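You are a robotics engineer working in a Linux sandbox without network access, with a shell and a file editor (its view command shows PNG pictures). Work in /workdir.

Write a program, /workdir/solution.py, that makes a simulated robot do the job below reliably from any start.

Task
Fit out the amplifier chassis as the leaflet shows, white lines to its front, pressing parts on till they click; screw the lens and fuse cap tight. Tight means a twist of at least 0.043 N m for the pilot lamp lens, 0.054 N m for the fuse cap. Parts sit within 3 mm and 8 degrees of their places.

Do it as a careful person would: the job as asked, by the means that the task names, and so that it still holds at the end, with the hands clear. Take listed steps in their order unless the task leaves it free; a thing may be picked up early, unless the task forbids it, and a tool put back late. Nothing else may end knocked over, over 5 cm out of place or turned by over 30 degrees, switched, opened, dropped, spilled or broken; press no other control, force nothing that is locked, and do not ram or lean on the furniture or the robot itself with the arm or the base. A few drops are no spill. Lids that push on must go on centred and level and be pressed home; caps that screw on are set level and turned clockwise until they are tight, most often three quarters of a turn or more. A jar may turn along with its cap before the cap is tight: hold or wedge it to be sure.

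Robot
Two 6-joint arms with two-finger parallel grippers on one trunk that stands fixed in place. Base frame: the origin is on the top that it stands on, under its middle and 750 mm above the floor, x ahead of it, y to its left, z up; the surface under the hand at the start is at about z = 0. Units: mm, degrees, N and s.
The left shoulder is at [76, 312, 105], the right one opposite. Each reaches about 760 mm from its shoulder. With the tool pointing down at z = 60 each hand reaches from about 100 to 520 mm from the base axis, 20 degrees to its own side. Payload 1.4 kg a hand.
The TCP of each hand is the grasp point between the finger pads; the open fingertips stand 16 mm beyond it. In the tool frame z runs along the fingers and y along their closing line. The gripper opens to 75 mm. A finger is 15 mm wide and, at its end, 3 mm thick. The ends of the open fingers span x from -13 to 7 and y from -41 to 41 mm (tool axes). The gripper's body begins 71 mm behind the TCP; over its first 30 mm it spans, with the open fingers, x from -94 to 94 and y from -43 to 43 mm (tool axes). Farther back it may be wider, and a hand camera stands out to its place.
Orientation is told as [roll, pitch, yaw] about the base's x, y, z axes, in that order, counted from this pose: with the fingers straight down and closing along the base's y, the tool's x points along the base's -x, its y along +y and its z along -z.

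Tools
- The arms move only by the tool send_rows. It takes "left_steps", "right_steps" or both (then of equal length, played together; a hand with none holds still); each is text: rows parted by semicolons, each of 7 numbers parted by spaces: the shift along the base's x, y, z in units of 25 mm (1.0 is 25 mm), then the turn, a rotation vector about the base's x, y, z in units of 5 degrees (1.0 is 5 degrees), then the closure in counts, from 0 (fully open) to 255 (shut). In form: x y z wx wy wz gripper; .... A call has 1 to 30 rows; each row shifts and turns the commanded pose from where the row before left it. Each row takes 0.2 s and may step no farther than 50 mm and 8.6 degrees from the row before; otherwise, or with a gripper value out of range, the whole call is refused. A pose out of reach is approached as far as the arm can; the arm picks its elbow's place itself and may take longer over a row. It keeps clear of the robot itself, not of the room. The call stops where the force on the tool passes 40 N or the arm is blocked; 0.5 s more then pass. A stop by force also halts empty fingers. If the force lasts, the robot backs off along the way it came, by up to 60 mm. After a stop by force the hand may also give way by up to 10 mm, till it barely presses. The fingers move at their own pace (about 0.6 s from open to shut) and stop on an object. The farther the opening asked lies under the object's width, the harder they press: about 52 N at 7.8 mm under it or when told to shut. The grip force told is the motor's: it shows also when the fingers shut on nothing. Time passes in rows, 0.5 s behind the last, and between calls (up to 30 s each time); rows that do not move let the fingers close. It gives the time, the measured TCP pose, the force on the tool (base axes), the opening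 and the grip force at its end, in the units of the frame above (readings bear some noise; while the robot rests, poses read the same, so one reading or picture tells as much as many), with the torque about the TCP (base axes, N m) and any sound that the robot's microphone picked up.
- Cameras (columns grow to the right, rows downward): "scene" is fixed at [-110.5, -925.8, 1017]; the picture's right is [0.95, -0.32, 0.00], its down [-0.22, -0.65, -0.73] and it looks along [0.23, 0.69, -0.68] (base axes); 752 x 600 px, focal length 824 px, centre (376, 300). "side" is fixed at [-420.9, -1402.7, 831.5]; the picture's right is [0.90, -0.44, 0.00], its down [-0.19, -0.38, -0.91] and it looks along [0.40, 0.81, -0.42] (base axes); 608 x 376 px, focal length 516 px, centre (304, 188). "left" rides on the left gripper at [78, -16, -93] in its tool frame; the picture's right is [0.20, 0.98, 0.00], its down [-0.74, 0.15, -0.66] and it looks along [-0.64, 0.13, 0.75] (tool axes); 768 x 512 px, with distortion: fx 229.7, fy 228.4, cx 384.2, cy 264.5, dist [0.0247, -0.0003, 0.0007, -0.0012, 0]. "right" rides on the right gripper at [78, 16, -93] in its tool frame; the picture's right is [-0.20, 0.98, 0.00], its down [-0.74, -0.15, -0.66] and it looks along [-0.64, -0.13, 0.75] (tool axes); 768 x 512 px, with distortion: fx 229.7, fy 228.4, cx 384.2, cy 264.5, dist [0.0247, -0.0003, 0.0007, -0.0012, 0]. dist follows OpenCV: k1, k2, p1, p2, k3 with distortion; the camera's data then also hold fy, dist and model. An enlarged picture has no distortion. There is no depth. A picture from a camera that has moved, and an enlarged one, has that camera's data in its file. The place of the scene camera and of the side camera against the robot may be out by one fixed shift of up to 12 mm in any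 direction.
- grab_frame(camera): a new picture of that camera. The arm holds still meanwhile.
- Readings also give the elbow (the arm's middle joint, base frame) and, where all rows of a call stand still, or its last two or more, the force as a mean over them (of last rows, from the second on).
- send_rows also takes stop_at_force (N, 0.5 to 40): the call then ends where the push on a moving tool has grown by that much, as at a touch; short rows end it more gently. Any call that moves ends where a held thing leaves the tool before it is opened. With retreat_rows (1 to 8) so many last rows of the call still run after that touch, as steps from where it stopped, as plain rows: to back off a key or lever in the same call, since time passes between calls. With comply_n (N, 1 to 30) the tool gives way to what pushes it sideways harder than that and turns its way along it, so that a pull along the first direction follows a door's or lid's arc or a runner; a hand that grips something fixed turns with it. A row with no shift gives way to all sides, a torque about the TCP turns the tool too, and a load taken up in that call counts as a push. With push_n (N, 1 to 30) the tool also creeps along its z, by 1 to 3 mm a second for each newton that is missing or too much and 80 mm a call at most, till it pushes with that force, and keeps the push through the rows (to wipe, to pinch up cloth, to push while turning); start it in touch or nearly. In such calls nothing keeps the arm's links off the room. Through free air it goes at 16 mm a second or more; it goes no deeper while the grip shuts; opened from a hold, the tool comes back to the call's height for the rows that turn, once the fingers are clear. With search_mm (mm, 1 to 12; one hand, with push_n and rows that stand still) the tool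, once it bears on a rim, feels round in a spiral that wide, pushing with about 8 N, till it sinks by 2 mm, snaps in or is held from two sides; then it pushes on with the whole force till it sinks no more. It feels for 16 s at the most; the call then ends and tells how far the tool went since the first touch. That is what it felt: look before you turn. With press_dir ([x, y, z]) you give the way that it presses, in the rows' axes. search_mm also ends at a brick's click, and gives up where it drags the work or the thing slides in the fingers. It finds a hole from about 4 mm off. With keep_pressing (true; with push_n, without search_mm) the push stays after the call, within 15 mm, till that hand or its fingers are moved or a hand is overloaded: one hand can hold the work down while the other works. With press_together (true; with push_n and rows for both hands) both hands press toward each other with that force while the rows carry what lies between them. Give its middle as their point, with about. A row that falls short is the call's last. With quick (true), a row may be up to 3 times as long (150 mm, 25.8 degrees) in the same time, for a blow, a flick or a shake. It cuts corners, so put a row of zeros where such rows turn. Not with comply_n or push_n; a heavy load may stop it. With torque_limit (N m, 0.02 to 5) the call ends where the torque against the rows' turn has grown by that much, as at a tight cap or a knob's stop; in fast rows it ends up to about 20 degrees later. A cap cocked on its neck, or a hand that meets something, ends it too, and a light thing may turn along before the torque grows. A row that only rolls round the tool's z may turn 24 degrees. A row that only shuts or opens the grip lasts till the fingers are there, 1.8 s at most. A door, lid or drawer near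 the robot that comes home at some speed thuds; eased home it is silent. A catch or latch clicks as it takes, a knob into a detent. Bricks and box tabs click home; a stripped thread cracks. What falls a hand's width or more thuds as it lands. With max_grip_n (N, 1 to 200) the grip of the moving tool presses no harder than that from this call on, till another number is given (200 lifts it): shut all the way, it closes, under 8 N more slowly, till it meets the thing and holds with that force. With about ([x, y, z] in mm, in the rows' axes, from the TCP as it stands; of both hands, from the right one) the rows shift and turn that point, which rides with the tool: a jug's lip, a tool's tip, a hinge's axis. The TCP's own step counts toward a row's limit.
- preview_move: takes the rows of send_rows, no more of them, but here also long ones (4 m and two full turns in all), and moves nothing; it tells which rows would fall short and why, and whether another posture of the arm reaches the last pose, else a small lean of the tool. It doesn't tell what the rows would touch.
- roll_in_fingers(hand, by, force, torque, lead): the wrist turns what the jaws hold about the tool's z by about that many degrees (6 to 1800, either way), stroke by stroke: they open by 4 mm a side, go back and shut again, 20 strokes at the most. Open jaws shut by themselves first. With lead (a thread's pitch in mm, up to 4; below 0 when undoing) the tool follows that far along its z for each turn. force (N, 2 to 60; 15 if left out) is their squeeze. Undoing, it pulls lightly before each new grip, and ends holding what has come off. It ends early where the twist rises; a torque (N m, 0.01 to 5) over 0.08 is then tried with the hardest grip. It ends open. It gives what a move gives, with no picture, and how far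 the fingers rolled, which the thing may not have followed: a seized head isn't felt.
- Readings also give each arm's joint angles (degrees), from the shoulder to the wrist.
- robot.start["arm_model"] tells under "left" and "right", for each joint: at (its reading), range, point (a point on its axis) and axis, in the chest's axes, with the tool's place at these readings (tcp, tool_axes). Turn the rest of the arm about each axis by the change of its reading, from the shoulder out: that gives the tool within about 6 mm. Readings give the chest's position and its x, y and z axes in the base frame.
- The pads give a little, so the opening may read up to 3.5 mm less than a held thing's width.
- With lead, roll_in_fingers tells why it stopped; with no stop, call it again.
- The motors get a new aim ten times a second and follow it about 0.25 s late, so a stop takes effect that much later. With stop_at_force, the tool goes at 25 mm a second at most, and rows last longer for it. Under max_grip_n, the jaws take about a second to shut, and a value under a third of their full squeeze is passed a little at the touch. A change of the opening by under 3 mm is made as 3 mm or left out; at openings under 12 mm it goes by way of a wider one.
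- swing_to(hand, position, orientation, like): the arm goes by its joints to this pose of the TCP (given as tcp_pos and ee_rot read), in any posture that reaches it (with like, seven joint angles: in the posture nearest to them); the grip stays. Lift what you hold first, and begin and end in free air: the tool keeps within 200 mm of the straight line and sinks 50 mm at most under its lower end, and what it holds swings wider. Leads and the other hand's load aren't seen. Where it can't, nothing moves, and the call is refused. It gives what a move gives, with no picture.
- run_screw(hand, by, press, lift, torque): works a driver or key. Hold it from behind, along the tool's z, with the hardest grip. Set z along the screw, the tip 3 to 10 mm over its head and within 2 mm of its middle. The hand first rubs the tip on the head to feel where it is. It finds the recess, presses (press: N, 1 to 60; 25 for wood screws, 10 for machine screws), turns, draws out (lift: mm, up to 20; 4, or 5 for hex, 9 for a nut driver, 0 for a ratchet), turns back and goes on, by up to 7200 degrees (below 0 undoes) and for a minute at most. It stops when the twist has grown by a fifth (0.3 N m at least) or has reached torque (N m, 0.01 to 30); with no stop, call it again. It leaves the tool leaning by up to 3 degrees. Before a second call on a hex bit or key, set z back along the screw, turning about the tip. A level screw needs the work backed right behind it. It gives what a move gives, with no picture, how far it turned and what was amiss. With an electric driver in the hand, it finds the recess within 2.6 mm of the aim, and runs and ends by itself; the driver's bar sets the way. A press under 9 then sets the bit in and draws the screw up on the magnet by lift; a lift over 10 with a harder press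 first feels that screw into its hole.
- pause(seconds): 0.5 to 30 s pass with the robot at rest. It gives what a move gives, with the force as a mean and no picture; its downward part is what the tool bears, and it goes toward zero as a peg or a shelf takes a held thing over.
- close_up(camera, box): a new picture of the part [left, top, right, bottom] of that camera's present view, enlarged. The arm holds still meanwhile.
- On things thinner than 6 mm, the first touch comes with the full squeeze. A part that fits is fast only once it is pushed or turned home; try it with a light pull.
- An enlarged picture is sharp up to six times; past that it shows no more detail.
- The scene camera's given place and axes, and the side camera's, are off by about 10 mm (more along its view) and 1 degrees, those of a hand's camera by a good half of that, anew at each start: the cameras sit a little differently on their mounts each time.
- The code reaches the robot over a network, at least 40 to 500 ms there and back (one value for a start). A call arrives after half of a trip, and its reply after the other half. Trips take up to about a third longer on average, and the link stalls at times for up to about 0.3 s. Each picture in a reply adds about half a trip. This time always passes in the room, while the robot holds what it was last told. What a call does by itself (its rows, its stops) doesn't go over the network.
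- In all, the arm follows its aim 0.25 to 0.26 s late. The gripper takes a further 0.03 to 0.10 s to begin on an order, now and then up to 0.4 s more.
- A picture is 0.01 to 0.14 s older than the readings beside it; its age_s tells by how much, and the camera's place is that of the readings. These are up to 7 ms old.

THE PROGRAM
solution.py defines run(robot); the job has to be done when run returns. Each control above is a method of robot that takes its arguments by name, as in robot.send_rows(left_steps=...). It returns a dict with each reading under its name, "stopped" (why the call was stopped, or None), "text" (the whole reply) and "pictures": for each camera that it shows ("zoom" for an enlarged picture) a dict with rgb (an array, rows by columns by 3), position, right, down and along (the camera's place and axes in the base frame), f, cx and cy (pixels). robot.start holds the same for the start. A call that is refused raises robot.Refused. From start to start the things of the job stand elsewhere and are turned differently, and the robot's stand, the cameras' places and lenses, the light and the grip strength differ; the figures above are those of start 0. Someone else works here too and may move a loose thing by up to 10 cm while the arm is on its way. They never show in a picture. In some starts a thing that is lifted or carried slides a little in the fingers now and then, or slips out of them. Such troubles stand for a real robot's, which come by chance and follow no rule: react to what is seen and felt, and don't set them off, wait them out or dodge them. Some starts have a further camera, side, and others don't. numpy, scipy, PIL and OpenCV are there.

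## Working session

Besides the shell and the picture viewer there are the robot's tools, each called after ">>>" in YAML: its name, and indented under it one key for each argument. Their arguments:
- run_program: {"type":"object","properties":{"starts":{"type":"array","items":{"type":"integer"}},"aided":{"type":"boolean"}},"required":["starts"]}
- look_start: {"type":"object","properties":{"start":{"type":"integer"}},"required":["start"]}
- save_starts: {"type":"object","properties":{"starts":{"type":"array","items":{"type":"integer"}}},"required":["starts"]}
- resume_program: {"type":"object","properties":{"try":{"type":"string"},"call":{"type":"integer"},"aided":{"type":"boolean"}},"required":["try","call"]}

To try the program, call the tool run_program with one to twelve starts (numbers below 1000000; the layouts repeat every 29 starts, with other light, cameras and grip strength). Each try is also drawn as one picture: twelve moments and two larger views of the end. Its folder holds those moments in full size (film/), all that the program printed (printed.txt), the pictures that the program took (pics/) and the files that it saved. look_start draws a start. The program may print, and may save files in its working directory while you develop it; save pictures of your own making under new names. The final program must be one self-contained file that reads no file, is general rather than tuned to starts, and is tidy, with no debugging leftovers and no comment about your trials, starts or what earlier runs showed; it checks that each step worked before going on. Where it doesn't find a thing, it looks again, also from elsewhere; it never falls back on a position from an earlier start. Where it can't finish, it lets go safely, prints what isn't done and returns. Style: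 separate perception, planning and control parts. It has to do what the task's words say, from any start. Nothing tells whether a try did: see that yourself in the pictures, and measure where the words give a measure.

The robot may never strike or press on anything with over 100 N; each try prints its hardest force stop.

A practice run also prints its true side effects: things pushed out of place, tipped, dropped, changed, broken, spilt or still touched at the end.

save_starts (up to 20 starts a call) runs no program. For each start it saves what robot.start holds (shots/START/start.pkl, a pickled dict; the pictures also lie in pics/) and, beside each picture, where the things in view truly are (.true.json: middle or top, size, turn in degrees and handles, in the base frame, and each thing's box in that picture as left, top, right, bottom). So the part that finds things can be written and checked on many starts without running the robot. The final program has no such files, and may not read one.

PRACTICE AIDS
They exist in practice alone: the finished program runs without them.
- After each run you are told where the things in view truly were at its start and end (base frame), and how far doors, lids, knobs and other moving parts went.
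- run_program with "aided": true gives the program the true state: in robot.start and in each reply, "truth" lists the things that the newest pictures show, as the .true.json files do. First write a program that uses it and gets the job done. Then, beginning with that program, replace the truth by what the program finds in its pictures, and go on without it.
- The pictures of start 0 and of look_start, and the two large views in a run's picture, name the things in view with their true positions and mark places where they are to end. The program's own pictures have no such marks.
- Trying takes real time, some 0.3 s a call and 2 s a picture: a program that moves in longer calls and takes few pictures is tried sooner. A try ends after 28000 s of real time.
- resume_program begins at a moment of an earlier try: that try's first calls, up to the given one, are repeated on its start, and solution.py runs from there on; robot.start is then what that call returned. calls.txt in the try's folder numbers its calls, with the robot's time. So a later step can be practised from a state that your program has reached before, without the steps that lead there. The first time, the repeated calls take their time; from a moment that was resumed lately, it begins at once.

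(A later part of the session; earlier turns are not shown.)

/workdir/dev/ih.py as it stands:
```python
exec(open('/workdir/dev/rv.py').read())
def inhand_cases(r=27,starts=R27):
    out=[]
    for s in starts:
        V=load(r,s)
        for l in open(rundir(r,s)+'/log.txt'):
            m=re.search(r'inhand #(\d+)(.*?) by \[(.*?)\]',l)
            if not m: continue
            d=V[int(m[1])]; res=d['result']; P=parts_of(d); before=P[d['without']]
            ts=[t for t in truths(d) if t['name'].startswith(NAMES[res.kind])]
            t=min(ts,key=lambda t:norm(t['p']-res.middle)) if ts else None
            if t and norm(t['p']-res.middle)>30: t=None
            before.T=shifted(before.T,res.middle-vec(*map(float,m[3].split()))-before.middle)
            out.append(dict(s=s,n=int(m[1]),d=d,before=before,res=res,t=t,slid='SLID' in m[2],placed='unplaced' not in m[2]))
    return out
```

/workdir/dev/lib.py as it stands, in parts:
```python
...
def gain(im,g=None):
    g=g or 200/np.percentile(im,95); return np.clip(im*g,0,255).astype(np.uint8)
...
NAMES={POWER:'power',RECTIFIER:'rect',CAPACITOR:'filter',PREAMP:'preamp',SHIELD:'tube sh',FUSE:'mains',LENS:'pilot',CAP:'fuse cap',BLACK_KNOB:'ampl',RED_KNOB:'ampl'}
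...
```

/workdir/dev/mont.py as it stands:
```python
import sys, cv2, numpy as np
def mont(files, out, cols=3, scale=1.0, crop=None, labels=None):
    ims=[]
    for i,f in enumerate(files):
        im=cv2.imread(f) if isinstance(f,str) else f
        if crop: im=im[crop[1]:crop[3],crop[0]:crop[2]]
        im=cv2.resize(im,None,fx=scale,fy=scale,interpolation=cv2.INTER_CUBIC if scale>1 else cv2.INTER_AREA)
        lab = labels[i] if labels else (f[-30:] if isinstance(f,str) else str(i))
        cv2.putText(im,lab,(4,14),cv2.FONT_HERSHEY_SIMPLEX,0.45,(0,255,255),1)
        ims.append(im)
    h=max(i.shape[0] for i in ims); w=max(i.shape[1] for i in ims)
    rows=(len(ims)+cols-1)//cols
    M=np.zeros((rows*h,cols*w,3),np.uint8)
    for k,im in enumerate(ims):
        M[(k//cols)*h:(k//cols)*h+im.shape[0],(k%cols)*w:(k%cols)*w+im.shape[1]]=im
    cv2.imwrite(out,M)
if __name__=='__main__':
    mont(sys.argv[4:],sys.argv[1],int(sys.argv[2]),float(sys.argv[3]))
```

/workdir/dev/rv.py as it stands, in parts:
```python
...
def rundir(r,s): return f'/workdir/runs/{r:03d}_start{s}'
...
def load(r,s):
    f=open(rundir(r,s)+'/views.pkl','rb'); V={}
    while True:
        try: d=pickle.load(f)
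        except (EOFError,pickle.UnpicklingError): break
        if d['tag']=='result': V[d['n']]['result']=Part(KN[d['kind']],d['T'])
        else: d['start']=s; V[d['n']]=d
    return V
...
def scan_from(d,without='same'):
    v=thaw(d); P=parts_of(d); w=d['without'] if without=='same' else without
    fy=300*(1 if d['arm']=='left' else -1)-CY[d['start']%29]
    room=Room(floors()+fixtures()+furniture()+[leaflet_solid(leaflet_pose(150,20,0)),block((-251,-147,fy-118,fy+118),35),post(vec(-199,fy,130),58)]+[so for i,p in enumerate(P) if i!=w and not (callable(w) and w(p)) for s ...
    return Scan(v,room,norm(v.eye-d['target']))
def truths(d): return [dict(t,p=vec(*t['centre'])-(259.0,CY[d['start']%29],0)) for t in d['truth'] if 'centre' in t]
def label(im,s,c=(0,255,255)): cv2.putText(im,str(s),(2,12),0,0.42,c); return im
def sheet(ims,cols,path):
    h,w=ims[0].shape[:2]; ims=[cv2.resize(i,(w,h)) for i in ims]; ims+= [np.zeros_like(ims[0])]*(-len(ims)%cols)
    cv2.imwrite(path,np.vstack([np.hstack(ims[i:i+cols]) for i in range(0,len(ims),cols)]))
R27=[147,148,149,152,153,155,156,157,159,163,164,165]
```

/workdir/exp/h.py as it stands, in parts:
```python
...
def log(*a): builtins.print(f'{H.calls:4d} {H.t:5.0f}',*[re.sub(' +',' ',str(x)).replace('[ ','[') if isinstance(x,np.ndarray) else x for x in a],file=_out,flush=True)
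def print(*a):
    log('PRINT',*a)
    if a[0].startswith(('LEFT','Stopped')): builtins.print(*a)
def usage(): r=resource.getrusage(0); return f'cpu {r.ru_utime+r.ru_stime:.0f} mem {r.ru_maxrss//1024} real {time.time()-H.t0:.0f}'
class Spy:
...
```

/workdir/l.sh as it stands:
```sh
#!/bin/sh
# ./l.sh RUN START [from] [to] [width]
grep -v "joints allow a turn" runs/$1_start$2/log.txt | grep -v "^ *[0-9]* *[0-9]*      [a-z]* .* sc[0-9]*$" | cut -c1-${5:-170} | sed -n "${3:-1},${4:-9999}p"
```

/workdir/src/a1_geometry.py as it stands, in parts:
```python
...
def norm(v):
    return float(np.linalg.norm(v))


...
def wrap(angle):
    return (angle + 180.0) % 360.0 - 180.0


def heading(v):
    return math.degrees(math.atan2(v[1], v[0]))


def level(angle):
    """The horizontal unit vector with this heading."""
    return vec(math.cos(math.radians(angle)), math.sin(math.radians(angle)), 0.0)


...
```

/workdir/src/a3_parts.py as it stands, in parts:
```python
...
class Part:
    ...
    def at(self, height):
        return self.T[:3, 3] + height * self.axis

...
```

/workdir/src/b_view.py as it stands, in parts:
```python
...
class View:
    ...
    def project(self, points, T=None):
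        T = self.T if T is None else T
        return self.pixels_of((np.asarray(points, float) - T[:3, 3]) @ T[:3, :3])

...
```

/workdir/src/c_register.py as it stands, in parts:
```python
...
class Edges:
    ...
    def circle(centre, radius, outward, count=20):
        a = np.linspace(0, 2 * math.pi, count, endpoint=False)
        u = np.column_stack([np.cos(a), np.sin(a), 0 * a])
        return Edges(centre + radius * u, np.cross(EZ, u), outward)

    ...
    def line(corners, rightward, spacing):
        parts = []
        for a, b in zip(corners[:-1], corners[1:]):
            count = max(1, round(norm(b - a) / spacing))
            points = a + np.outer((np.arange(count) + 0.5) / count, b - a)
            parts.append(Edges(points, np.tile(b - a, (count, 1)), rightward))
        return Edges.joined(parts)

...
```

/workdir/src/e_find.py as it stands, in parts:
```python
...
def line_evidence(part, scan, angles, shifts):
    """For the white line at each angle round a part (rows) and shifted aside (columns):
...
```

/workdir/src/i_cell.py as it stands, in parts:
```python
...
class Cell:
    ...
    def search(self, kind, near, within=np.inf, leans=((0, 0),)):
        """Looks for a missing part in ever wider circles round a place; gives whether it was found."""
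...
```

```bash
cd /workdir; cat src/d_scan.py
```

```text
# ======================================================================================
# Perception: how well a part in a given pose explains a picture
# ======================================================================================

# Mean and spread of warmth (log red/blue), greenness and log brightness; then the share of
# places where what lies behind or round it shows instead.
COLOURS = {
    "mat": ((-0.33, 0.04, 4.3), (0.09, 0.04, 0.7), 0), "table": ((0.16, 0.03, 4.8), (0.11, 0.04, 0.65), 0),
    "wood": ((0.62, 0.08, 4.4), (0.2, 0.05, 0.7), 0), "strip": ((0.9, -0.4, 3.8), (0.3, 0.15, 0.6), 0),
    "steel": ((0.05, 0.02, 4.6), (0.13, 0.04, 0.65), 0.3), "metal": ((0.1, 0.02, 4.9), (0.12, 0.04, 0.5), 0.1),
    "black": ((0.12, 0.02, 3.4), (0.11, 0.05, 0.4), 0.03), "hole": ((0.0, 0.02, 3.1), (0.2, 0.05, 0.5), 0.2),
    "anode": ((0.06, 0.02, 4.3), (0.11, 0.04, 0.4), 0.05), "mica": ((0.12, 0.02, 4.8), (0.13, 0.04, 0.45), 0.2),
    "mirror": ((0.1, 0.02, 4.3), (0.25, 0.05, 0.7), 0.4), "pins": ((0.1, 0.02, 4.2), (0.15, 0.05, 0.6), 0.4),
    "red": ((1.25, -0.55, 3.9), (0.3, 0.16, 0.5), 0.02), "blue": ((-1.05, -0.2, 4.1), (0.3, 0.1, 0.55), 0.02),
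    "amber": ((1.35, 0.08, 4.3), (0.35, 0.12, 0.5), 0.02), "cream": ((0.27, 0.04, 4.9), (0.12, 0.04, 0.5), 0.05),
    "glass": ((0.08, 0.02, 4.6), (0.15, 0.04, 0.5), 0.4)}
MATERIALS = list(COLOURS)


class Probes:
    """Points on a kind of part, in axes that turn with the viewer: x toward it, z along the part.

    Patches tell the colour that is to be expected, edges a line along their tangent. Their weights,
    area and length as seen, are tabled by the angle between the part's axis and the viewer."""

    STEP = 5.0

    def __init__(self, kind):
        self.heights = np.array([0.0] + [h + 1e-3 * i for i, (h, _, _) in enumerate(kind.outline)])
        self.radii = np.array([0.0] + [r for _, r, _ in kind.outline])
        angles = np.radians(np.arange(0, 181, self.STEP))
        self.ways = np.column_stack([np.sin(angles), 0 * angles, np.cos(angles)])
        patches, edges = [], []
        corners = [(0.0, 0.0, None)] + kind.outline
        for (h0, r0, _), (h1, r1, material) in zip(corners[:-1], corners[1:]):
            length = math.hypot(h1 - h0, r1 - r0)
            count = math.ceil(length / 7)
            for t in (np.arange(count) + 0.5) / count:
                h, r = h0 + t * (h1 - h0), r0 + t * (r1 - r0)
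                for u in map(level, range(18, 360, 36)):
                    normal = (u * (h1 - h0) - EZ * (r1 - r0)) / length
                    patches.append((r * u + h * EZ, normal, 0.63 * r * length / count, MATERIALS.index(material)))
            edges += self._sides(h0, r0, h1, r1, 1.0, {"pins": (1, 0.5, 0), "glass": ()}.get(material, (1,)))
            if r1 > 0 and material not in ("pins", "glass") and length > 1.5:
                edges += self._rim(h1, r1, 1.0)
        if kind.glass:
            low, high, r = kind.glass
            edges += self._sides(low, r, high, r, 0.6, (1,)) + self._rim(low, r, 0.4)
        points, normals, areas, materials = map(np.array, zip(*patches))
        weights = np.maximum(self.ways @ normals.T, 0) * areas * self._visible(points)
        used = weights.max(0) > 1
        self.patches, self.patch_weights, self.materials = self._padded(points[used]), weights[:, used].astype(np.float32), materials[used]
        points, tangents, lengths = map(np.array, zip(*edges))
        weights = np.sqrt(1.0001 - (self.ways @ tangents.T) ** 2) * lengths * self._visible(points)
        self.edges, self.edge_weights, self.tangents = self._padded(points), weights.astype(np.float32), tangents.astype(np.float32)

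    @staticmethod
    def _padded(points):
        return np.column_stack([points, np.ones(len(points))]).astype(np.float32)

    @staticmethod
    def _rim(h, r, strength):
        count = 8 if r < 7 else 14
        return [(r * u + h * EZ, cross(EZ, u), strength * 2 * math.pi * r / count) for u in map(level, np.arange(count) * 360 / count)]

    @staticmethod
    def _sides(h0, r0, h1, r1, strength, shares):
        if h1 - h0 < 2 or r0 - r1 > h1 - h0:
            return []
        count = math.ceil((h1 - h0) / 6)
        outs = {(math.sqrt(1 - s * s), sign * s, 0) for s in shares for sign in (1, -1)}
        return [((r0 + t * (r1 - r0)) * vec(*u) + (h0 + t * (h1 - h0)) * EZ, unit((r1 - r0) * vec(*u) + (h1 - h0) * EZ), strength * (h1 - h0) / count)
                for t in (np.arange(count) + 0.5) / count for u in sorted(outs)]

    def _visible(self, points):
        steps = np.geomspace(0.6, 90, 50)[:, None, None]
        seen = []
        for way in self.ways:
            p = points + steps * way
            seen.append(np.all(np.hypot(p[..., 0], p[..., 1]) > np.interp(p[..., 2], self.heights, self.radii, -1, -1) - 0.3, 0))
        return np.array(seen)


probes_of = functools.lru_cache(maxsize=None)(Probes)


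def thin_edges(view):
    """One pixel wide edges, as the cosine and sine of twice their direction, fading where they are weak."""
    smooth = np.log(view.blurred(1.1) + 14.0)
    gx, gy = (cv2.Sobel(smooth, -1, dx, 1 - dx, scale=0.125) for dx in (1, 0))
    mean = np.full((1, 3), 1 / 3, np.float32)
    a, b = cv2.transform(gy * gy - gx * gx, mean), cv2.transform(-2 * gx * gy, mean)
    power = np.hypot(a, b) + 1e-9
    nx, ny = cv2.polarToCart(None, cv2.phase(-a, -b) / 2)
    x, y = np.meshgrid(np.arange(view.width, dtype=np.float32), np.arange(view.height, dtype=np.float32))
    beside = np.maximum(*[cv2.remap(power, x + s * nx, y + s * ny, cv2.INTER_LINEAR) for s in (1, -1)])
    strength = (power > beside) * np.clip(np.log(power / 0.012 ** 2) / 3.2, 0, 1) / power
    return a * strength, b * strength


class Scan:
    """A picture made ready for finding parts at about a distance, against the room that is known."""

    CELL = 4
    BLURS = (2.4, 1.0, 0.4)

    def __init__(self, view, room, distance):
        self.view, self.scale = view, view.f[0] / distance
        self.size = (view.width // self.CELL, view.height // self.CELL)
        grid = (np.stack(np.meshgrid(*map(np.arange, self.size)), -1).reshape(-1, 2) + 0.5) * self.CELL
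        solid, depth = (a.reshape(self.size[::-1]) for a in room.cast(view.eye, view.rays(grid)))
        self.behind = np.array([MATERIALS.index(s.material) if s.material in COLOURS else -1 for s in room.solids])[solid]
        self.depth = depth.astype(np.float32)
        self.free = np.pad(np.ones(np.subtract(self.size[::-1], 2), np.float32), 1)
        self.cover(view.hand, 0.8)
        self.colour_maps = self._colour_maps()
        self.edge_maps = self._edge_maps()

    def cover(self, balls, spare=0.0):
        """Leaves out what these balls (x, y, z, radius) hide."""
        view = self.view
        c = apply(inv(view.T), balls[:, :3])
        for centre, ahead, radius in zip(view.pixels_of(c), c, balls[:, 3]):
            if ahead[2] > 0.5 * norm(ahead) > radius:
                size = (radius + spare) * view.f[0] * norm(ahead) / ahead[2] ** 2
                cv2.circle(self.free, tuple(int(v) for v in centre / self.CELL), round(size / self.CELL), 0, -1)

    def _colour_maps(self):
        """For each material, how much better it explains each place than the room behind does."""
        r, g, b = np.log(cv2.resize(self.view.rgb, self.size, interpolation=cv2.INTER_AREA).astype(np.float32) + 8).transpose(2, 0, 1)
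        colour = np.stack([r - b, g - (r + b) / 2, (r + g + b) / 3], -1)
        mat = (self.behind == 0) & (self.free > 0) & (colour[..., 0] < -0.12)
        if mat.sum() > 500:
            colour[..., :2] -= np.clip(np.median(colour[mat], 0) - COLOURS["mat"][0], -0.12, 0.12)[:2]
        odds = np.array([(1 + np.sum(((colour - np.float32(mean)) / np.float32(spread)) ** 2, -1) / 5) ** -4 / np.prod(spread)
                         for mean, spread, _ in COLOURS.values()])
        room = np.take_along_axis(odds, np.maximum(self.behind, 0)[None], 0)[0]
        room = np.where(self.behind < 0, 0.5 * odds[MATERIALS.index("table")] + 0.3 * odds[MATERIALS.index("black")] + 6, room) + 0.5
        shares = np.float32([share for _, _, share in COLOURS.values()])[:, None, None]
        return (np.clip(np.log((1 - shares) * (odds + 0.5) / room + shares), -2.5, 2.5) * self.free).astype(np.float32).reshape(-1, self.size[0])

    def _edge_maps(self):
        free = cv2.resize(self.free, (self.view.width, self.view.height))
        a, b = thin_edges(self.view)
        thin, maps = cv2.merge([a * free, b * free]), []
        for blur in self.BLURS:
            sigma = max(0.9, blur * self.scale)
            shrink = 2 ** int(min(2, math.log2(max(1, sigma / 1.2))))
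            small = cv2.resize(thin, None, fx=1 / shrink, fy=1 / shrink, interpolation=cv2.INTER_AREA)
            field = cv2.GaussianBlur(small, (0, 0), sigma / shrink) * (2.5 * sigma)
            field /= np.maximum(1, np.hypot(field[..., :1], field[..., 1:]) ** 0.7)
            maps.append((shrink, field))
        return maps

    def _look(self, points, frames, slack=6.0):
        """The pixels of probes, their own directions, and whether nothing known hides them by more than slack."""
        c = points @ frames
        n = c[..., :2] / np.maximum(c[..., 2:], 5)
        pixels = n * np.float32(self.view.f) + np.float32(self.view.centre)
        cells = np.clip(pixels / self.CELL - 0.5, 0, np.float32(self.size) - 1)
        reach = c[..., 2] * np.sqrt(1 + n[..., 0] ** 2 + n[..., 1] ** 2)
        seen = cv2.remap(self.free, cells, None, cv2.INTER_NEAREST) * (cv2.remap(self.depth, cells, None, cv2.INTER_NEAREST) > reach - slack)
        return pixels, cells, n, seen

    def worth(self, spots):
        """How well the picture shows what is round each spot; zero if it does not."""
        seen = self.whiteness(spots[:, None] + 25 * np.array([EX, -EX, EY, -EY, 0 * EX]))[1]
        return seen[:, 4] * seen.mean(1) ** 3 * unit(self.view.eye - spots)[:, 2] / np.linalg.norm(self.view.eye - spots, axis=1)

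    def evidence(self, kind, middles, axes, sharpness):
        """For many poses of a part: how much the picture speaks for each, and the share of its surface
        and the length of its edges that are in sight."""
        probes, view = probes_of(kind), self.view
        toward = unit(view.eye - middles)
        row = np.rint(np.degrees(np.arccos(np.clip(np.sum(axes * toward, 1), -1, 1))) / probes.STEP).astype(int)
        side = unit(np.cross(axes, toward + 1e-6 * EX))
        frames = np.float32(np.stack([np.cross(side, axes), side, axes, middles - axes * kind.length / 2 - view.eye], 1) @ view.T[:3, :3])
        slack = min(6.0, 0.7 * kind.radius)
        _, cells, _, seen = self._look(probes.patches, frames, slack)
        cells[..., 1] += probes.materials * self.size[1]
        weights = probes.patch_weights[row]
        colours = np.sum(cv2.remap(self.colour_maps, cells, None, cv2.INTER_LINEAR) * seen * weights, 1)
        shown = np.sum(seen * weights, 1) / weights.sum(1)
        pixels, _, n, seen = self._look(probes.edges, frames, slack)
        t = probes.tangents @ frames[:, :3]
        dx, dy = t[..., 0] - n[..., 0] * t[..., 2], t[..., 1] - n[..., 1] * t[..., 2]
        shrink, field = self.edge_maps[sharpness]
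        found = cv2.remap(field, pixels / shrink - 0.5, None, cv2.INTER_LINEAR)
        along = (found[..., 0] * (dx * dx - dy * dy) + found[..., 1] * 2 * dx * dy) / (dx * dx + dy * dy + 1e-6)
        lengths = seen * probes.edge_weights[row]
        lines = np.sum((along - (0.3, 0.22, 0.15)[sharpness]) * lengths, 1)
        return lines + (0.08, 0.06, 0.03)[sharpness] * max(1.0, 9 / kind.radius) * colours, shown, lengths.sum(1)

    def whiteness(self, points):
        """The logarithm of the weakest colour at points, and whether they are in sight."""
        local = np.float32(apply(inv(self.view.T), points.reshape(len(points), -1, 3)))
        pixels, _, _, seen = self._look(local, np.eye(3, dtype=np.float32))
        white = np.log(self.view.sample(pixels, self.view.rgb).min(-1) + 10.0)
        return white.reshape(points.shape[:-1]), seen.reshape(points.shape[:-1])
```

```bash
cd /workdir; cat dev/lib.py | head -70; cat > dev/t60.py <<'EOF'
exec(open('/workdir/dev/ih.py').read())
C=[c for c in inhand_cases(27,[164]) if 'knob' in c['res'].kind.name]
ims=[]
for c in C:
    sc=scan_from(c['d']); p=c['res']; v=sc.view
    px=v.project(p.at(14)); im=np.ascontiguousarray(v.rgb[...,::-1]); 
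    x,y=map(int,px); r=70
    a=cv2.resize(im[max(y-r,0):y+r,max(x-r,0):x+r],(280,280),interpolation=cv2.INTER_CUBIC)
    b=a.copy()
    def P(q): return tuple(int(u) for u in (v.project(q)-(x-r,y-r))*2)
    for ang,col in ((0,(0,0,255)),)+(((wrap(c['t']['yaw']-90-heading(p.T[:3,0])),(0,255,0)),) if c['t'] else ()):
        o=p.T[:3,:3]@level(ang)
        for (h0,r0),(h1,r1),_,_ in p.kind.line: cv2.line(b,P(p.at(h0)+r0*o),P(p.at(h1)+r1*o),col,1)
    for h,rr in ((18.6,8.5),(0,11.7)):
        for an in range(0,360,15): cv2.circle(b,P(p.at(h)+rr*p.T[:3,:3]@level(an)),1,(0,255,255),-1)
    ims+= [label(a,c['n']),b]
sheet(ims,6,'/workdir/v/t60.png')
EOF
timeout 200 python dev/t60.py
```

```text
import pickle,sys,glob,json,os,time
for _f in sorted(glob.glob('/workdir/src/*.py')): exec(compile(open(_f).read(),_f,'exec'))
sys.path.insert(0,'/workdir/dev')
from mont import mont
np.set_printoptions(precision=2,suppress=True,linewidth=170)
def loadlog(d):
    L=pickle.load(open(d+'/log.pkl','rb'))
    return L
def getview(d,i,L=None):
    L=L or loadlog(d); p=dict(L[i]); p['rgb']=cv2.imread(f'{d}/p{i:03d}.jpg')[...,::-1]; v=View(p); v.meta=L[i]; return v
def picview(d,name):
    p=json.load(open(f'{d}/pics/{name}.json')); p['rgb']=cv2.imread(f'{d}/pics/{name}.png')[...,::-1]; return View(p)
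def rectify(v,z,x0,x1,y0,y1,s=2,grid=50):
    X,Y=np.meshgrid(np.arange(x1,x0,-1/s),np.arange(y1,y0,-1/s),indexing='ij')
    px=v.project(np.stack([X,Y,np.full_like(X,z)],-1)); im=v.sample(px,v.rgb); im[~v.inside(px,0)]=0
    im=np.ascontiguousarray(im[...,::-1]).astype(np.uint8)
    if grid:
        for x in range(-1000,1000,grid):
            if x0<x<x1: r=int((x1-x)*s); im[r,::4]=(0,255,255); cv2.putText(im,str(x),(0,r-2),0,0.35,(0,255,255))
            if y0<x<y1: c=int((y1-x)*s); im[::4,c]=(0,255,255); cv2.putText(im,str(x),(c+1,im.shape[0]-3),0,0.35,(0,255,255))
    return im
def bgr(v): return np.ascontiguousarray(v.rgb[...,::-1]).astype(np.uint8)
def dots(im,px,c=(0,255,0),s=1):
    for p in np.asarray(px).reshape(-1,2):
        if np.all(np.abs(p)<5000): cv2.circle(im,(int((p[0]*s-0.5)*8),int((p[1]*s-0.5)*8)),6,c,-1,cv2.LINE_AA,3)
def thaw(d):
    v=View.__new__(View); v.__dict__.update({k:x for k,x in d.items() if k!='jpg'})
    v.rgb=cv2.imdecode(d['jpg'],1)[...,::-1].copy()
    s=Shot.__new__(Shot); s.__dict__.update(d['shot']); v.shot=s; return v
def data(d):
    return pickle.load(open(d+'/data.pkl','rb'))
def views(d,tag=None,arm=None):
    return [thaw(v) for v in data(d)['views'] if (tag is None or v['tag']==tag) and (arm is None or v.get('arm')==arm)]
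SURVEY={int(os.path.dirname(f).split('start')[1]):os.path.dirname(f) for f in sorted(glob.glob('/workdir/runs/01[0-2]_start*/data.pkl'))}
CY={0:100,1:200,2:100,3:200,4:200,5:200,6:200,7:50,8:100,9:200,10:100,11:150,12:200,13:200,14:150,15:50,16:100,17:100,18:150,19:200,20:200,21:200,22:200,23:150,24:100,25:100,26:100,27:50,28:150}
def truth(s):
    out={}
    T=list(data(SURVEY[s])['truth']) if s in SURVEY else []
    for f in glob.glob(f'/workdir/shots/{s}/pics/*.true.json'): T+=json.load(open(f))['things']
    for t in T:
        if 'centre' in t: out[(t['name'],tuple(t['centre']))]=dict(t,p=vec(*t['centre'])-(259.0,CY[s],0))
    return list(out.values())
def gain(im,g=None):
    g=g or 200/np.percentile(im,95); return np.clip(im*g,0,255).astype(np.uint8)
def draw_solids(im,v,solids,c=(0,255,0),s=1):
    import itertools
    for so in solids:
        h=so.half
        if so.round:
            a=np.linspace(0,2*np.pi,24); L=[np.stack([h[0]*np.cos(a),h[0]*np.sin(a),0*a+z],1) for z in(-h[2],h[2])]
        else:
            C=[vec(*k)*h for k in itertools.product((-1,1),repeat=3)]; L=[np.linspace(a,b,30) for a in C for b in C if (a!=b).sum()==1 and (a<=b).all()]
        for l in L:
            P=apply(so.T,l); P[:,2]=np.maximum(P[:,2],0); ok=((P-v.eye)@v.T[:3,2]>0.35*np.linalg.norm(P-v.eye,axis=1)); px=v.project(P)[ok]*s-0.5
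            if len(px)>1: cv2.polylines(im,[np.clip(px*8,-1e5,1e5).astype(np.int32)],False,c,1,cv2.LINE_AA,3)
    return im
cv2.setNumThreads(1)
KINDS=[POWER,RECTIFIER,CAPACITOR,PREAMP,SHIELD,FUSE,LENS,CAP,BLACK_KNOB,RED_KNOB]
NAMES={POWER:'power',RECTIFIER:'rect',CAPACITOR:'filter',PREAMP:'preamp',SHIELD:'tube sh',FUSE:'mains',LENS:'pilot',CAP:'fuse cap',BLACK_KNOB:'ampl',RED_KNOB:'ampl'}
def survey_scans(s,arm,idx):
    D=data(SURVEY[s]); x=D['x'][arm]; sd=1 if arm=='left' else -1; out=[]
    fy=300*sd-CY[s]; room=Room(floors()+fixtures()+furniture()+[block((-240,-158,fy-105,fy+105),15),post(vec(-199,fy,130),45)])
    V=[v for v in D['views'] if v['tag']=='zoom' and v['arm']==arm]
    for i in idx:
        if i>=len(V): continue
        v=thaw(V[i]); tool=v.T@inv(nudged(pose(p=CAMERA_AT),x[19:25])@pose(p=-CAMERA_AT)@v.shot.lens); b=hand_balls(75,sd)
        v.hand=np.column_stack([apply(tool,b[:,:3]),b[:,3]]); out.append(Scan(v,room,norm(v.eye-v.target)))
    return out
def draw_part(im,v,part,c=(0,255,0),s=1,off=(0,0)):
    pr=probes_of(part.kind); tw=unit(v.eye-part.middle); row=int(round(angle_between(tw,part.axis)/5))
```

View /workdir/v/t60.png

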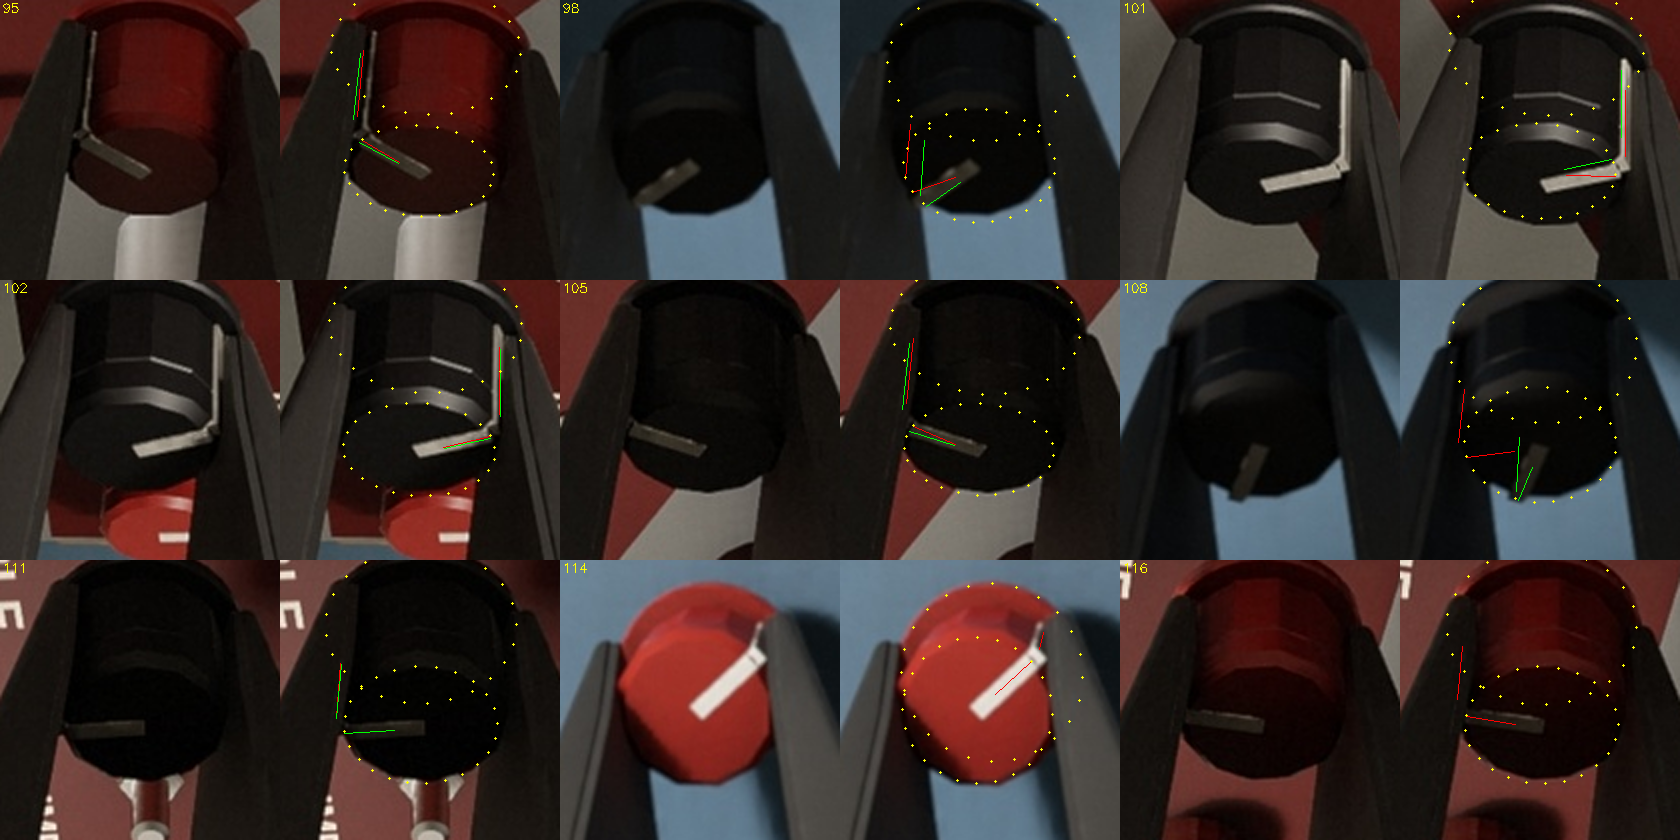

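```bash
cd /workdir; cat > dev/t61.py <<'EOF'
exec(open('/workdir/dev/rv.py').read())
CASES=[]
for f in sorted(glob.glob('/workdir/runs/02[4-9]_start*/log.txt')+glob.glob('/workdir/runs/0[3-9]*_start*/log.txt')):
    r,s=map(int,re.search(r'runs/(\d+)_start(\d+)',f).groups()); txt=open(f).read()
    ms=list(re.finditer(r'(again|inhand|onseat|inplace) #(\d+)(.*?)(black kno|red knob)',txt))
    if not ms: continue
    V=load(r,s)
    for m in ms:
        d=V[int(m[2])]
        if 'result' not in d or 'False' in m[3]: continue
        p=d['result']; ts=[t for t in truths(d) if t['name'].startswith('ampl') and norm(t['p']-p.middle)<8 and t['tilt']<20]
        if ts: CASES.append((r,s,m[1],int(m[2]),p,ts[0]['yaw']-90,scan_from(d)))
print(len(CASES))
def variant(line,span,pen):
    out=[]
    for r,s,tag,n,p,yaw,sc in CASES:
        p.kind.line=line
        angles, shifts = np.arange(0, 360, 1.5), np.linspace(-span, span, int(span*10)+1)
        total, weight = line_evidence(p, sc, angles, shifts)
        strength = ndimage.gaussian_filter1d(total / (weight + 0.15), 1.5, axis=0, mode="wrap") - pen * shifts ** 2
        a=angles[strength.max(1).argmax()]
        out.append((wrap(heading(p.T[:3,:3]@level(a))-yaw),strength.max()))
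    return np.array(out)
top=lambda a,b,w=2.0:((18.8,a),(18.8,b),w,1.0); side=((6,9.6),(16,9.6),2.0,1.0)
for name,a in dict(old=([top(3,8.5),side],0.8,0.12),t1=([top(0.5,8.5)],2.0,0.03),t2=([top(1,8)],2.0,0.03),t3=([top(0.5,8.5)],2.0,0.08),t4=([top(0.5,8.5,2.4)],2.0,0.03),t5=([top(0.5,8.5),side],2.0,0.03),t6=([top(0,9,2.4)],2.4,0.02)).items():
    o=variant(*a); ok=o[:,1]>0.5
    print(name,'seen',ok.sum(),'rms %.1f'%np.sqrt(np.mean(o[ok,0]**2)),'p90 %.1f'%np.percentile(np.abs(o[ok,0]),90),'min str',np.sort(o[:,1])[:4],[ (c[1],c[2],c[3],int(e)) for c,(e,st) in zip(CASES,o) if abs(e)>5.5])
EOF
timeout 500 python dev/t61.py
```

```text
50
old seen 47 rms 4.8 p90 4.0 min str [0.34 0.41 0.47 0.52] [(87, 'inhand', 17, 13), (164, 'inhand', 98, -16), (164, 'inhand', 101, -20)]
t1 seen 46 rms 2.2 p90 3.0 min str [0.   0.41 0.45 0.5 ] [(87, 'inhand', 17, 13), (164, 'inhand', 98, -9), (164, 'inhand', 108, -9)]
t2 seen 47 rms 2.6 p90 2.9 min str [0.   0.41 0.46 0.55] [(87, 'inhand', 17, 13), (94, 'inhand', 38, 5), (164, 'inhand', 101, -12)]
t3 seen 46 rms 3.0 p90 3.4 min str [0.   0.4  0.44 0.5 ] [(87, 'inhand', 17, 13), (164, 'inhand', 98, -9), (164, 'inhand', 101, -12), (164, 'inhand', 108, -9)]
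t4 seen 47 rms 2.4 p90 3.8 min str [0.   0.32 0.37 0.52] [(87, 'inhand', 17, 13), (164, 'inhand', 98, -9)]
t5 seen 47 rms 3.0 p90 3.5 min str [0.41 0.45 0.5  0.56] [(87, 'inhand', 17, 13), (164, 'inhand', 98, -9), (164, 'inhand', 108, -9)]
t6 seen 45 rms 1.9 p90 2.9 min str [0.   0.27 0.3  0.43] [(87, 'inhand', 17, 15), (94, 'inhand', 40, -15), (164, 'inhand', 108, -6)]
```

```bash
cd /workdir; cat >> dev/t61.py <<'EOF'
o=variant([top(0.5,8.5,2.4)],2.0,0.03); ims=[]
for c,(e,st) in zip(CASES,o):
    if abs(e)>4.5 or st<0.7:
        r,s,tag,n,p,yaw,sc=c; v=sc.view; x,y=map(int,v.project(p.at(14))); R=int(sc.scale*16); im=np.ascontiguousarray(v.rgb[...,::-1])
        a=gain(cv2.resize(im[max(y-R,0):y+R,max(x-R,0):x+R],(280,280),interpolation=cv2.INTER_CUBIC))
        def P(q): return tuple(int(u) for u in (v.project(q)-(x-R,y-R))*140/R)
        for an in range(0,360,15): cv2.circle(a,P(p.at(18.6)+8.5*p.T[:3,:3]@level(an)),1,(0,255,255),-1)
        for rr in (0,3,6,9): cv2.circle(a,P(p.at(18.8)+rr*level(yaw)),1,(0,255,0),-1)
        ims.append(label(a,f'{s} {tag} {n} e{e:.0f} s{st:.2f}'))
sheet(ims,5,'/workdir/v/t60.png')
EOF
timeout 500 python dev/t61.py >/dev/null
```

```text
(no output)
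```

View /workdir/v/t60.png

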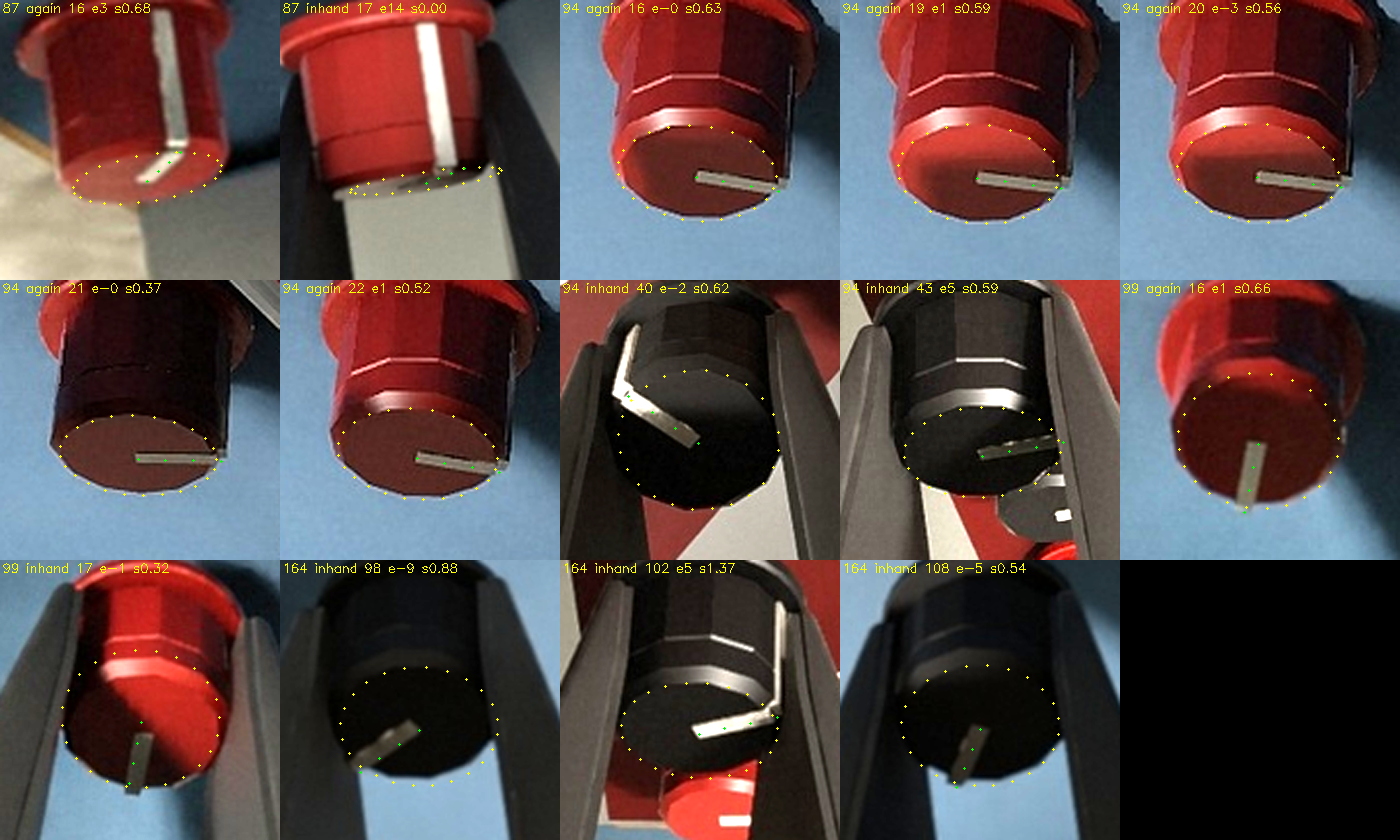

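```bash
cd /workdir; python - <<'EOF'
s=open('dev/t61.py').read(); s=s[:s.index("top=lambda")]
s+='''
import inspect
SRC=open('/workdir/src/e_find.py').read(); SRC=SRC[SRC.index('def line_evidence'):SRC.index('def find_line')]
top=lambda a,b,w=2.0,c=1.0,h=18.8:((h,a),(h,b),w,c)
for sat in ("np.clip((white[..., 1:3].mean(-1) - white[..., ::3].max(-1)) / contrast, -0.3, 2.0)","2*np.tanh(np.maximum((white[..., 1:3].mean(-1) - white[..., ::3].max(-1)) / contrast, -0.3)/2)"):
  for pat in ("-1.15, -0.33, 0.33, 1.15","-0.85, -0.33, 0.33, 0.85"):
    exec(SRC.replace("np.clip((white[..., 1:3].mean(-1) - white[..., ::3].max(-1)) / contrast, -0.3, 2.0)",sat).replace("-1.15, -0.33, 0.33, 1.15",pat))
    print(sat[:8],pat)
    for name,a in dict(a=([top(0.5,8.5,2.0,0.6)],2.0,0.03),b=([top(0.8,8,2.0,0.6,19)],2.0,0.03),c=([top(0.5,8.5,2.0,0.6,19.2)],2.4,0.02),d=([top(1,7.5,2.0,0.6,19)],2.4,0.02),e=([top(1,7.5,1.7,0.6,19)],2.4,0.02)).items():
        o=variant(*a); ok=o[:,1]>0.5
        print('  ',name,'seen',ok.sum(),'rms %.1f'%np.sqrt(np.mean(o[ok,0]**2)),'p90 %.1f'%np.percentile(np.abs(o[ok,0]),90),'min str',np.sort(o[:,1])[:4],[ (c[1],c[2],c[3],int(e)) for c,(e,st) in zip(CASES,o) if abs(e)>4.5 and st>0.5])
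'''
open('dev/t62.py','w').write(s)
EOF
timeout 550 python dev/t62.py
```

```text
50
np.clip( -1.15, -0.33, 0.33, 1.15
   a seen 49 rms 3.3 p90 4.5 min str [0.   0.71 0.73 0.85] [(164, 'again', 93, -5), (164, 'inhand', 98, -7), (164, 'inhand', 101, -9), (164, 'inhand', 102, 9), (164, 'again', 110, -4)]
   b seen 49 rms 3.2 p90 4.7 min str [0.   0.71 0.73 0.85] [(87, 'inhand', 20, -6), (87, 'inhand', 21, -6), (87, 'inhand', 22, -5), (94, 'inhand', 38, 7), (94, 'again', 42, 4), (164, 'inhand', 101, -8), (164, 'inhand', 102, 4)]
   c seen 49 rms 3.5 p90 5.8 min str [0.   0.68 0.72 0.88] [(94, 'again', 17, 5), (94, 'inhand', 38, 5), (94, 'again', 42, 6), (164, 'again', 97, 4), (164, 'again', 100, 5), (164, 'inhand', 101, -8), (164, 'onseat', 103, 5), (164, 'again', 107, -4), (164, 'inhand', 108, -9), (164, 'again', 110, -4), (120, 'inhand', 17, 5)]
   d seen 49 rms 4.0 p90 4.4 min str [0.   0.81 0.82 0.99] [(87, 'inhand', 22, 5), (164, 'again', 97, 4), (164, 'inhand', 98, -16), (164, 'inhand', 101, -11), (164, 'inhand', 102, 9)]
   e seen 49 rms 3.7 p90 5.4 min str [0.   0.91 0.92 1.  ] [(87, 'inhand', 22, 5), (94, 'inhand', 40, -7), (164, 'inhand', 98, -10), (164, 'inhand', 101, -9), (164, 'inhand', 102, 6), (164, 'again', 104, -5), (164, 'onseat', 112, -5)]
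np.clip( -0.85, -0.33, 0.33, 0.85
   a seen 49 rms 2.2 p90 3.6 min str [0.01 0.71 0.77 0.78] [(94, 'again', 42, 4), (94, 'onseat', 44, 5), (164, 'inhand', 101, -5)]
   b seen 49 rms 2.0 p90 3.4 min str [0.   0.71 0.75 0.78] [(164, 'inhand', 98, -4)]
   c seen 49 rms 2.6 p90 3.9 min str [0.   0.68 0.7  0.74] [(94, 'again', 42, 4), (94, 'onseat', 44, 5), (164, 'inhand', 98, -10)]
   d seen 49 rms 1.8 p90 2.8 min str [0.   0.76 0.89 0.92] []
   e seen 49 rms 1.3 p90 2.1 min str [0.   0.53 0.73 0.74] []
2*np.tan -1.15, -0.33, 0.33, 1.15
   a seen 49 rms 3.0 p90 3.6 min str [0.   0.61 0.66 0.69] [(94, 'inhand', 43, 4), (164, 'inhand', 98, -9), (164, 'inhand', 101, -12)]
   b seen 49 rms 4.0 p90 3.5 min str [0.   0.61 0.66 0.71] [(94, 'inhand', 38, 7), (164, 'inhand', 98, -16), (164, 'inhand', 101, -12), (164, 'inhand', 108, -11)]
   c seen 49 rms 3.5 p90 3.7 min str [0.   0.58 0.65 0.74] [(94, 'again', 17, 5), (164, 'inhand', 98, -12), (164, 'inhand', 101, -11), (164, 'inhand', 108, -11)]
   d seen 49 rms 3.3 p90 3.4 min str [0.   0.72 0.73 0.87] [(94, 'inhand', 40, -6), (164, 'inhand', 98, -15), (164, 'inhand', 101, -11), (164, 'inhand', 102, 4)]
   e seen 49 rms 2.6 p90 3.4 min str [0.   0.8  0.82 0.88] [(94, 'inhand', 43, 4), (164, 'inhand', 98, -10), (164, 'inhand', 101, -6)]
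2*np.tan -0.85, -0.33, 0.33, 0.85
   a seen 49 rms 1.9 p90 3.1 min str [0.   0.6  0.69 0.71] []
   b seen 49 rms 1.5 p90 2.4 min str [0.   0.6  0.69 0.7 ] []
   c seen 49 rms 1.9 p90 3.0 min str [0.   0.59 0.63 0.66] [(164, 'inhand', 98, -6)]
   d seen 49 rms 1.6 p90 2.2 min str [0.   0.7  0.78 0.83] [(164, 'inhand', 98, -6)]
   e seen 49 rms 1.4 p90 2.1 min str [0.   0.51 0.65 0.67] []
```

```bash
cd /workdir; cat > dev/t63.py <<'EOF'
exec(open('/workdir/dev/rv.py').read())
SRC=open('/workdir/src/e_find.py').read(); SRC=SRC[SRC.index('def line_evidence'):SRC.index('def find_line')]
OLD="np.clip((white[..., 1:3].mean(-1) - white[..., ::3].max(-1)) / contrast, -0.3, 2.0)"; TANH="2*np.tanh(np.maximum((white[..., 1:3].mean(-1) - white[..., ::3].max(-1)) / contrast, -0.3)/2)"
VAR={}
for nm,sat,pat,span,pen in (('old',OLD,"-1.15, -0.33, 0.33, 1.15",0.8,0.12),('tanh',TANH,"-1.15, -0.33, 0.33, 1.15",2.2,0.025),('tight',TANH,"-0.85, -0.33, 0.33, 0.85",2.2,0.025),('mid',TANH,"-1.0, -0.33, 0.33, 1.0",2.2,0.025)):
    g=dict(globals()); exec(SRC.replace(OLD,sat).replace("-1.15, -0.33, 0.33, 1.15",pat),g); VAR[nm]=(g['line_evidence'],span,pen)
R={nm:[] for nm in VAR}; ID=[]
for s in R27:
    V=load(27,s); txt=open(rundir(27,s)+'/log.txt').read()
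    for m in re.finditer(r'(again|inhand|onseat|inplace) #(\d+)(.*?)(power tub|rectifier|capacitor)',txt):
        d=V[int(m[2])]
        if 'result' not in d or 'False' in m[3]: continue
        p=d['result']; ts=[t for t in truths(d) if t['name'].startswith(NAMES[p.kind]) and norm(t['p']-p.middle)<8 and t['tilt']<20]
        if not ts: continue
        sc=scan_from(d); ID.append((s,m[1],int(m[2]),p.kind.name[:3]))
        for nm,(f,span,pen) in VAR.items():
            angles, shifts = np.arange(0, 360, 1.5), np.linspace(-span, span, int(span*10)+1)
            total, weight = f(p, sc, angles, shifts)
            strength = ndimage.gaussian_filter1d(total / (weight + 0.15), 1.5, axis=0, mode="wrap") - pen * shifts ** 2
            a=angles[strength.max(1).argmax()]
            R[nm].append((wrap(heading(p.T[:3,:3]@level(a))-ts[0]['yaw']+90),strength.max()))
print(len(ID))
for nm,o in R.items():
    o=np.array(o); ok=o[:,1]>0.5; good=np.abs(o[:,0])<12
    print(nm,'seen',ok.sum(),'rms %.1f'%np.sqrt(np.mean(o[ok&good,0]**2)),'p90 %.1f'%np.percentile(np.abs(o[ok,0]),90),'weak good',np.sort(o[good,1])[:12],'strong bad',np.sort(o[~good,1])[-6:],[(i,int(e),round(st,2)) for i,(e,st) in zip(ID,o) if abs(e)>7 and st>0.5])
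EOF
timeout 550 python dev/t63.py;  ./l.sh 027 157 | grep -v glide | sed -n '/SEAT capacitor/,/SEAT preamp socket 1/p'
```

```text
234
old seen 154 rms 1.1 p90 1.8 weak good [0. 0. 0. 0. 0. 0. 0. 0. 0. 0. 0. 0.] strong bad [0.01 0.02 0.02 0.03 0.03 0.03] []
tanh seen 152 rms 1.1 p90 1.8 weak good [0. 0. 0. 0. 0. 0. 0. 0. 0. 0. 0. 0.] strong bad [0.02 0.02 0.02 0.03 0.04 0.05] []
tight seen 124 rms 1.1 p90 1.8 weak good [0.   0.   0.   0.   0.   0.   0.   0.   0.   0.   0.   0.06] strong bad [0.   0.01 0.01 0.01 0.02 0.03] []
mid seen 148 rms 1.2 p90 1.9 weak good [0.   0.   0.   0.   0.   0.   0.   0.   0.   0.   0.2  0.22] strong bad [0.01 0.01 0.02 0.02 0.02 0.03] []
 149   207 SEAT capacitor socket capacitor cpu 43 mem 325 real 597
 149   207  TAKE left SEAT c4.3 [72. 309. 46.3] t0 lean0 h56 gap32 tool0>0 to [-5. -4. 61.] t0
 152   212   again #25 cam0.8 True moved 1.3 like 1.11 capacitor [ 72.3 308.6 45.1] t0.0 l161 | err [ 0.6 -0.4 -0.9] t0 dl1
 156   217   grip moved [-0.7 0.2 -0.7] foot[72.3 308.6 11.1] t0.0 F[0. 0.5 1.3] Mz0.01 gap30.9 g51 aim[0.4 -1.5 1. ]
 157   219   taken True foot[70.1 307.7 29.9] t1.1 F[0.8 -0.2 -0.9] Mz-0.01 gap30.9 g51 aim[1.6 0.4 6.2]
 160   225   inhand #26 cam0.4  by [0.9 -0.5 1. ] like 1.09 capacitor [ -1.8 -4.2 117.8] t0.4 l53? | err [ 0.5 -0.2 -0.2] t1 dl-127
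 160   225 PRINT capacitor: the capacitor's white line is not to be seen
 161   227    get_clear left [-0.3 -0.4 19.3]
 163   227   inhand #27 cam0.5  by [0.8 0.7 0.1] like 1.00 capacitor [ -1.3 -4.3 137.4] t1.3 l51? | err [-0. -0.3 -0.6] t1 dl-128
 166   234   inhand #28 cam0.2  by [1.9 -0.1 -0. ] like 1.38 capacitor [ -79.2 -258. 57.2] t0.6 l-109 | err [1.1 1. 0.2] t1 dl2
 169   238   touch_down None
 171   240   release foot[-79.6 -259.4 10.2] t0.2 F[-1.3 0.9 -1.1] Mz-0.02 gap30.9 g51 aim[-0.4 -0.8 -0.9] moved [0.6 -1.8 0.8]
 173   243    get_clear right [-0.9 -0.1 -0. ]
 173   243  TAKE left SEAT c5.0 [-79.6 -259.3 44.2] t0 lean0 h56 gap32 tool0>0 to [-5. -4. 61.] t0
 176   244   again #29 cam0.5 True moved 1.9 like 1.29 capacitor [ -79.1 -258.9 42.4] t0.0 l-111 | err [ 1.2 1.1 -0.6] t0 dl0
 180   250   grip moved [0.4 -0.1 -1.7] foot[-79.1 -258.9 8.4] t0.0 F[0.3 -0.7 -0.6] Mz-0.01 gap30.9 g51 aim[-0.8 -0.5 1.2]
 181   252   taken True foot[-78.8 -255.7 25.7] t0.9 F[-0.8 0.3 -0.5] Mz-0.02 gap30.8 g51 aim[-0.6 -2.3 7.7]
 182   258    travel off 6.1/0.9 6s [-28.9 -1.3 102.2 79.4 2.4 13.5] [-29.3 -1.5 103.8 78.3 1.6 13.5]
 184   258   inhand #30 cam0.4  by [0.1 1.2 -0.5] like 1.07 capacitor [ -3.6 -5.3 119.2] t1.3 l-180 | err [ 0.7 -1.3 -0.8] t1 dl0
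 187   262   slip_past True
 188   263   press 12 foot[-4.2 -4.6 65.1] t0.4 F[-0.7 -0.2 5.4] Mz0.01 gap30.8 g51 aim[2.4 -2.8 -11.1] 
 189   264   press 20 foot[-4.4 -5.4 62.9] t0.4 F[-0.1 -1.1 17.8] Mz-0.01 gap30.8 g50 aim[4.1 -3.3 -22.7] 
 190   265    > heard: snap
 190   265   press 28 foot[-4.2 -5.5 57.9] t0.5 F[-0.6 -1.2 22.7] Mz0.00 gap30.8 g50 aim[4.6 -4.6 -29.8] CLICK
 192   268   release foot[-4.4 -4.1 59.5] t0.4 F[0.2 -0.2 -3. ] Mz-0.01 gap30.8 g50 aim[-0.8 -0.3 1.5] moved [0. 0.1 0.6]
 195   270   onseat #31 cam0.3 True like 0.87 capacitor [-5. -4. 95.] t0.0 l178 | err [0.3 0. 0. ] t1 dl-1
 195   270 SEAT preamp socket 1 preamp tube cpu 49 mem 325 real 774
```

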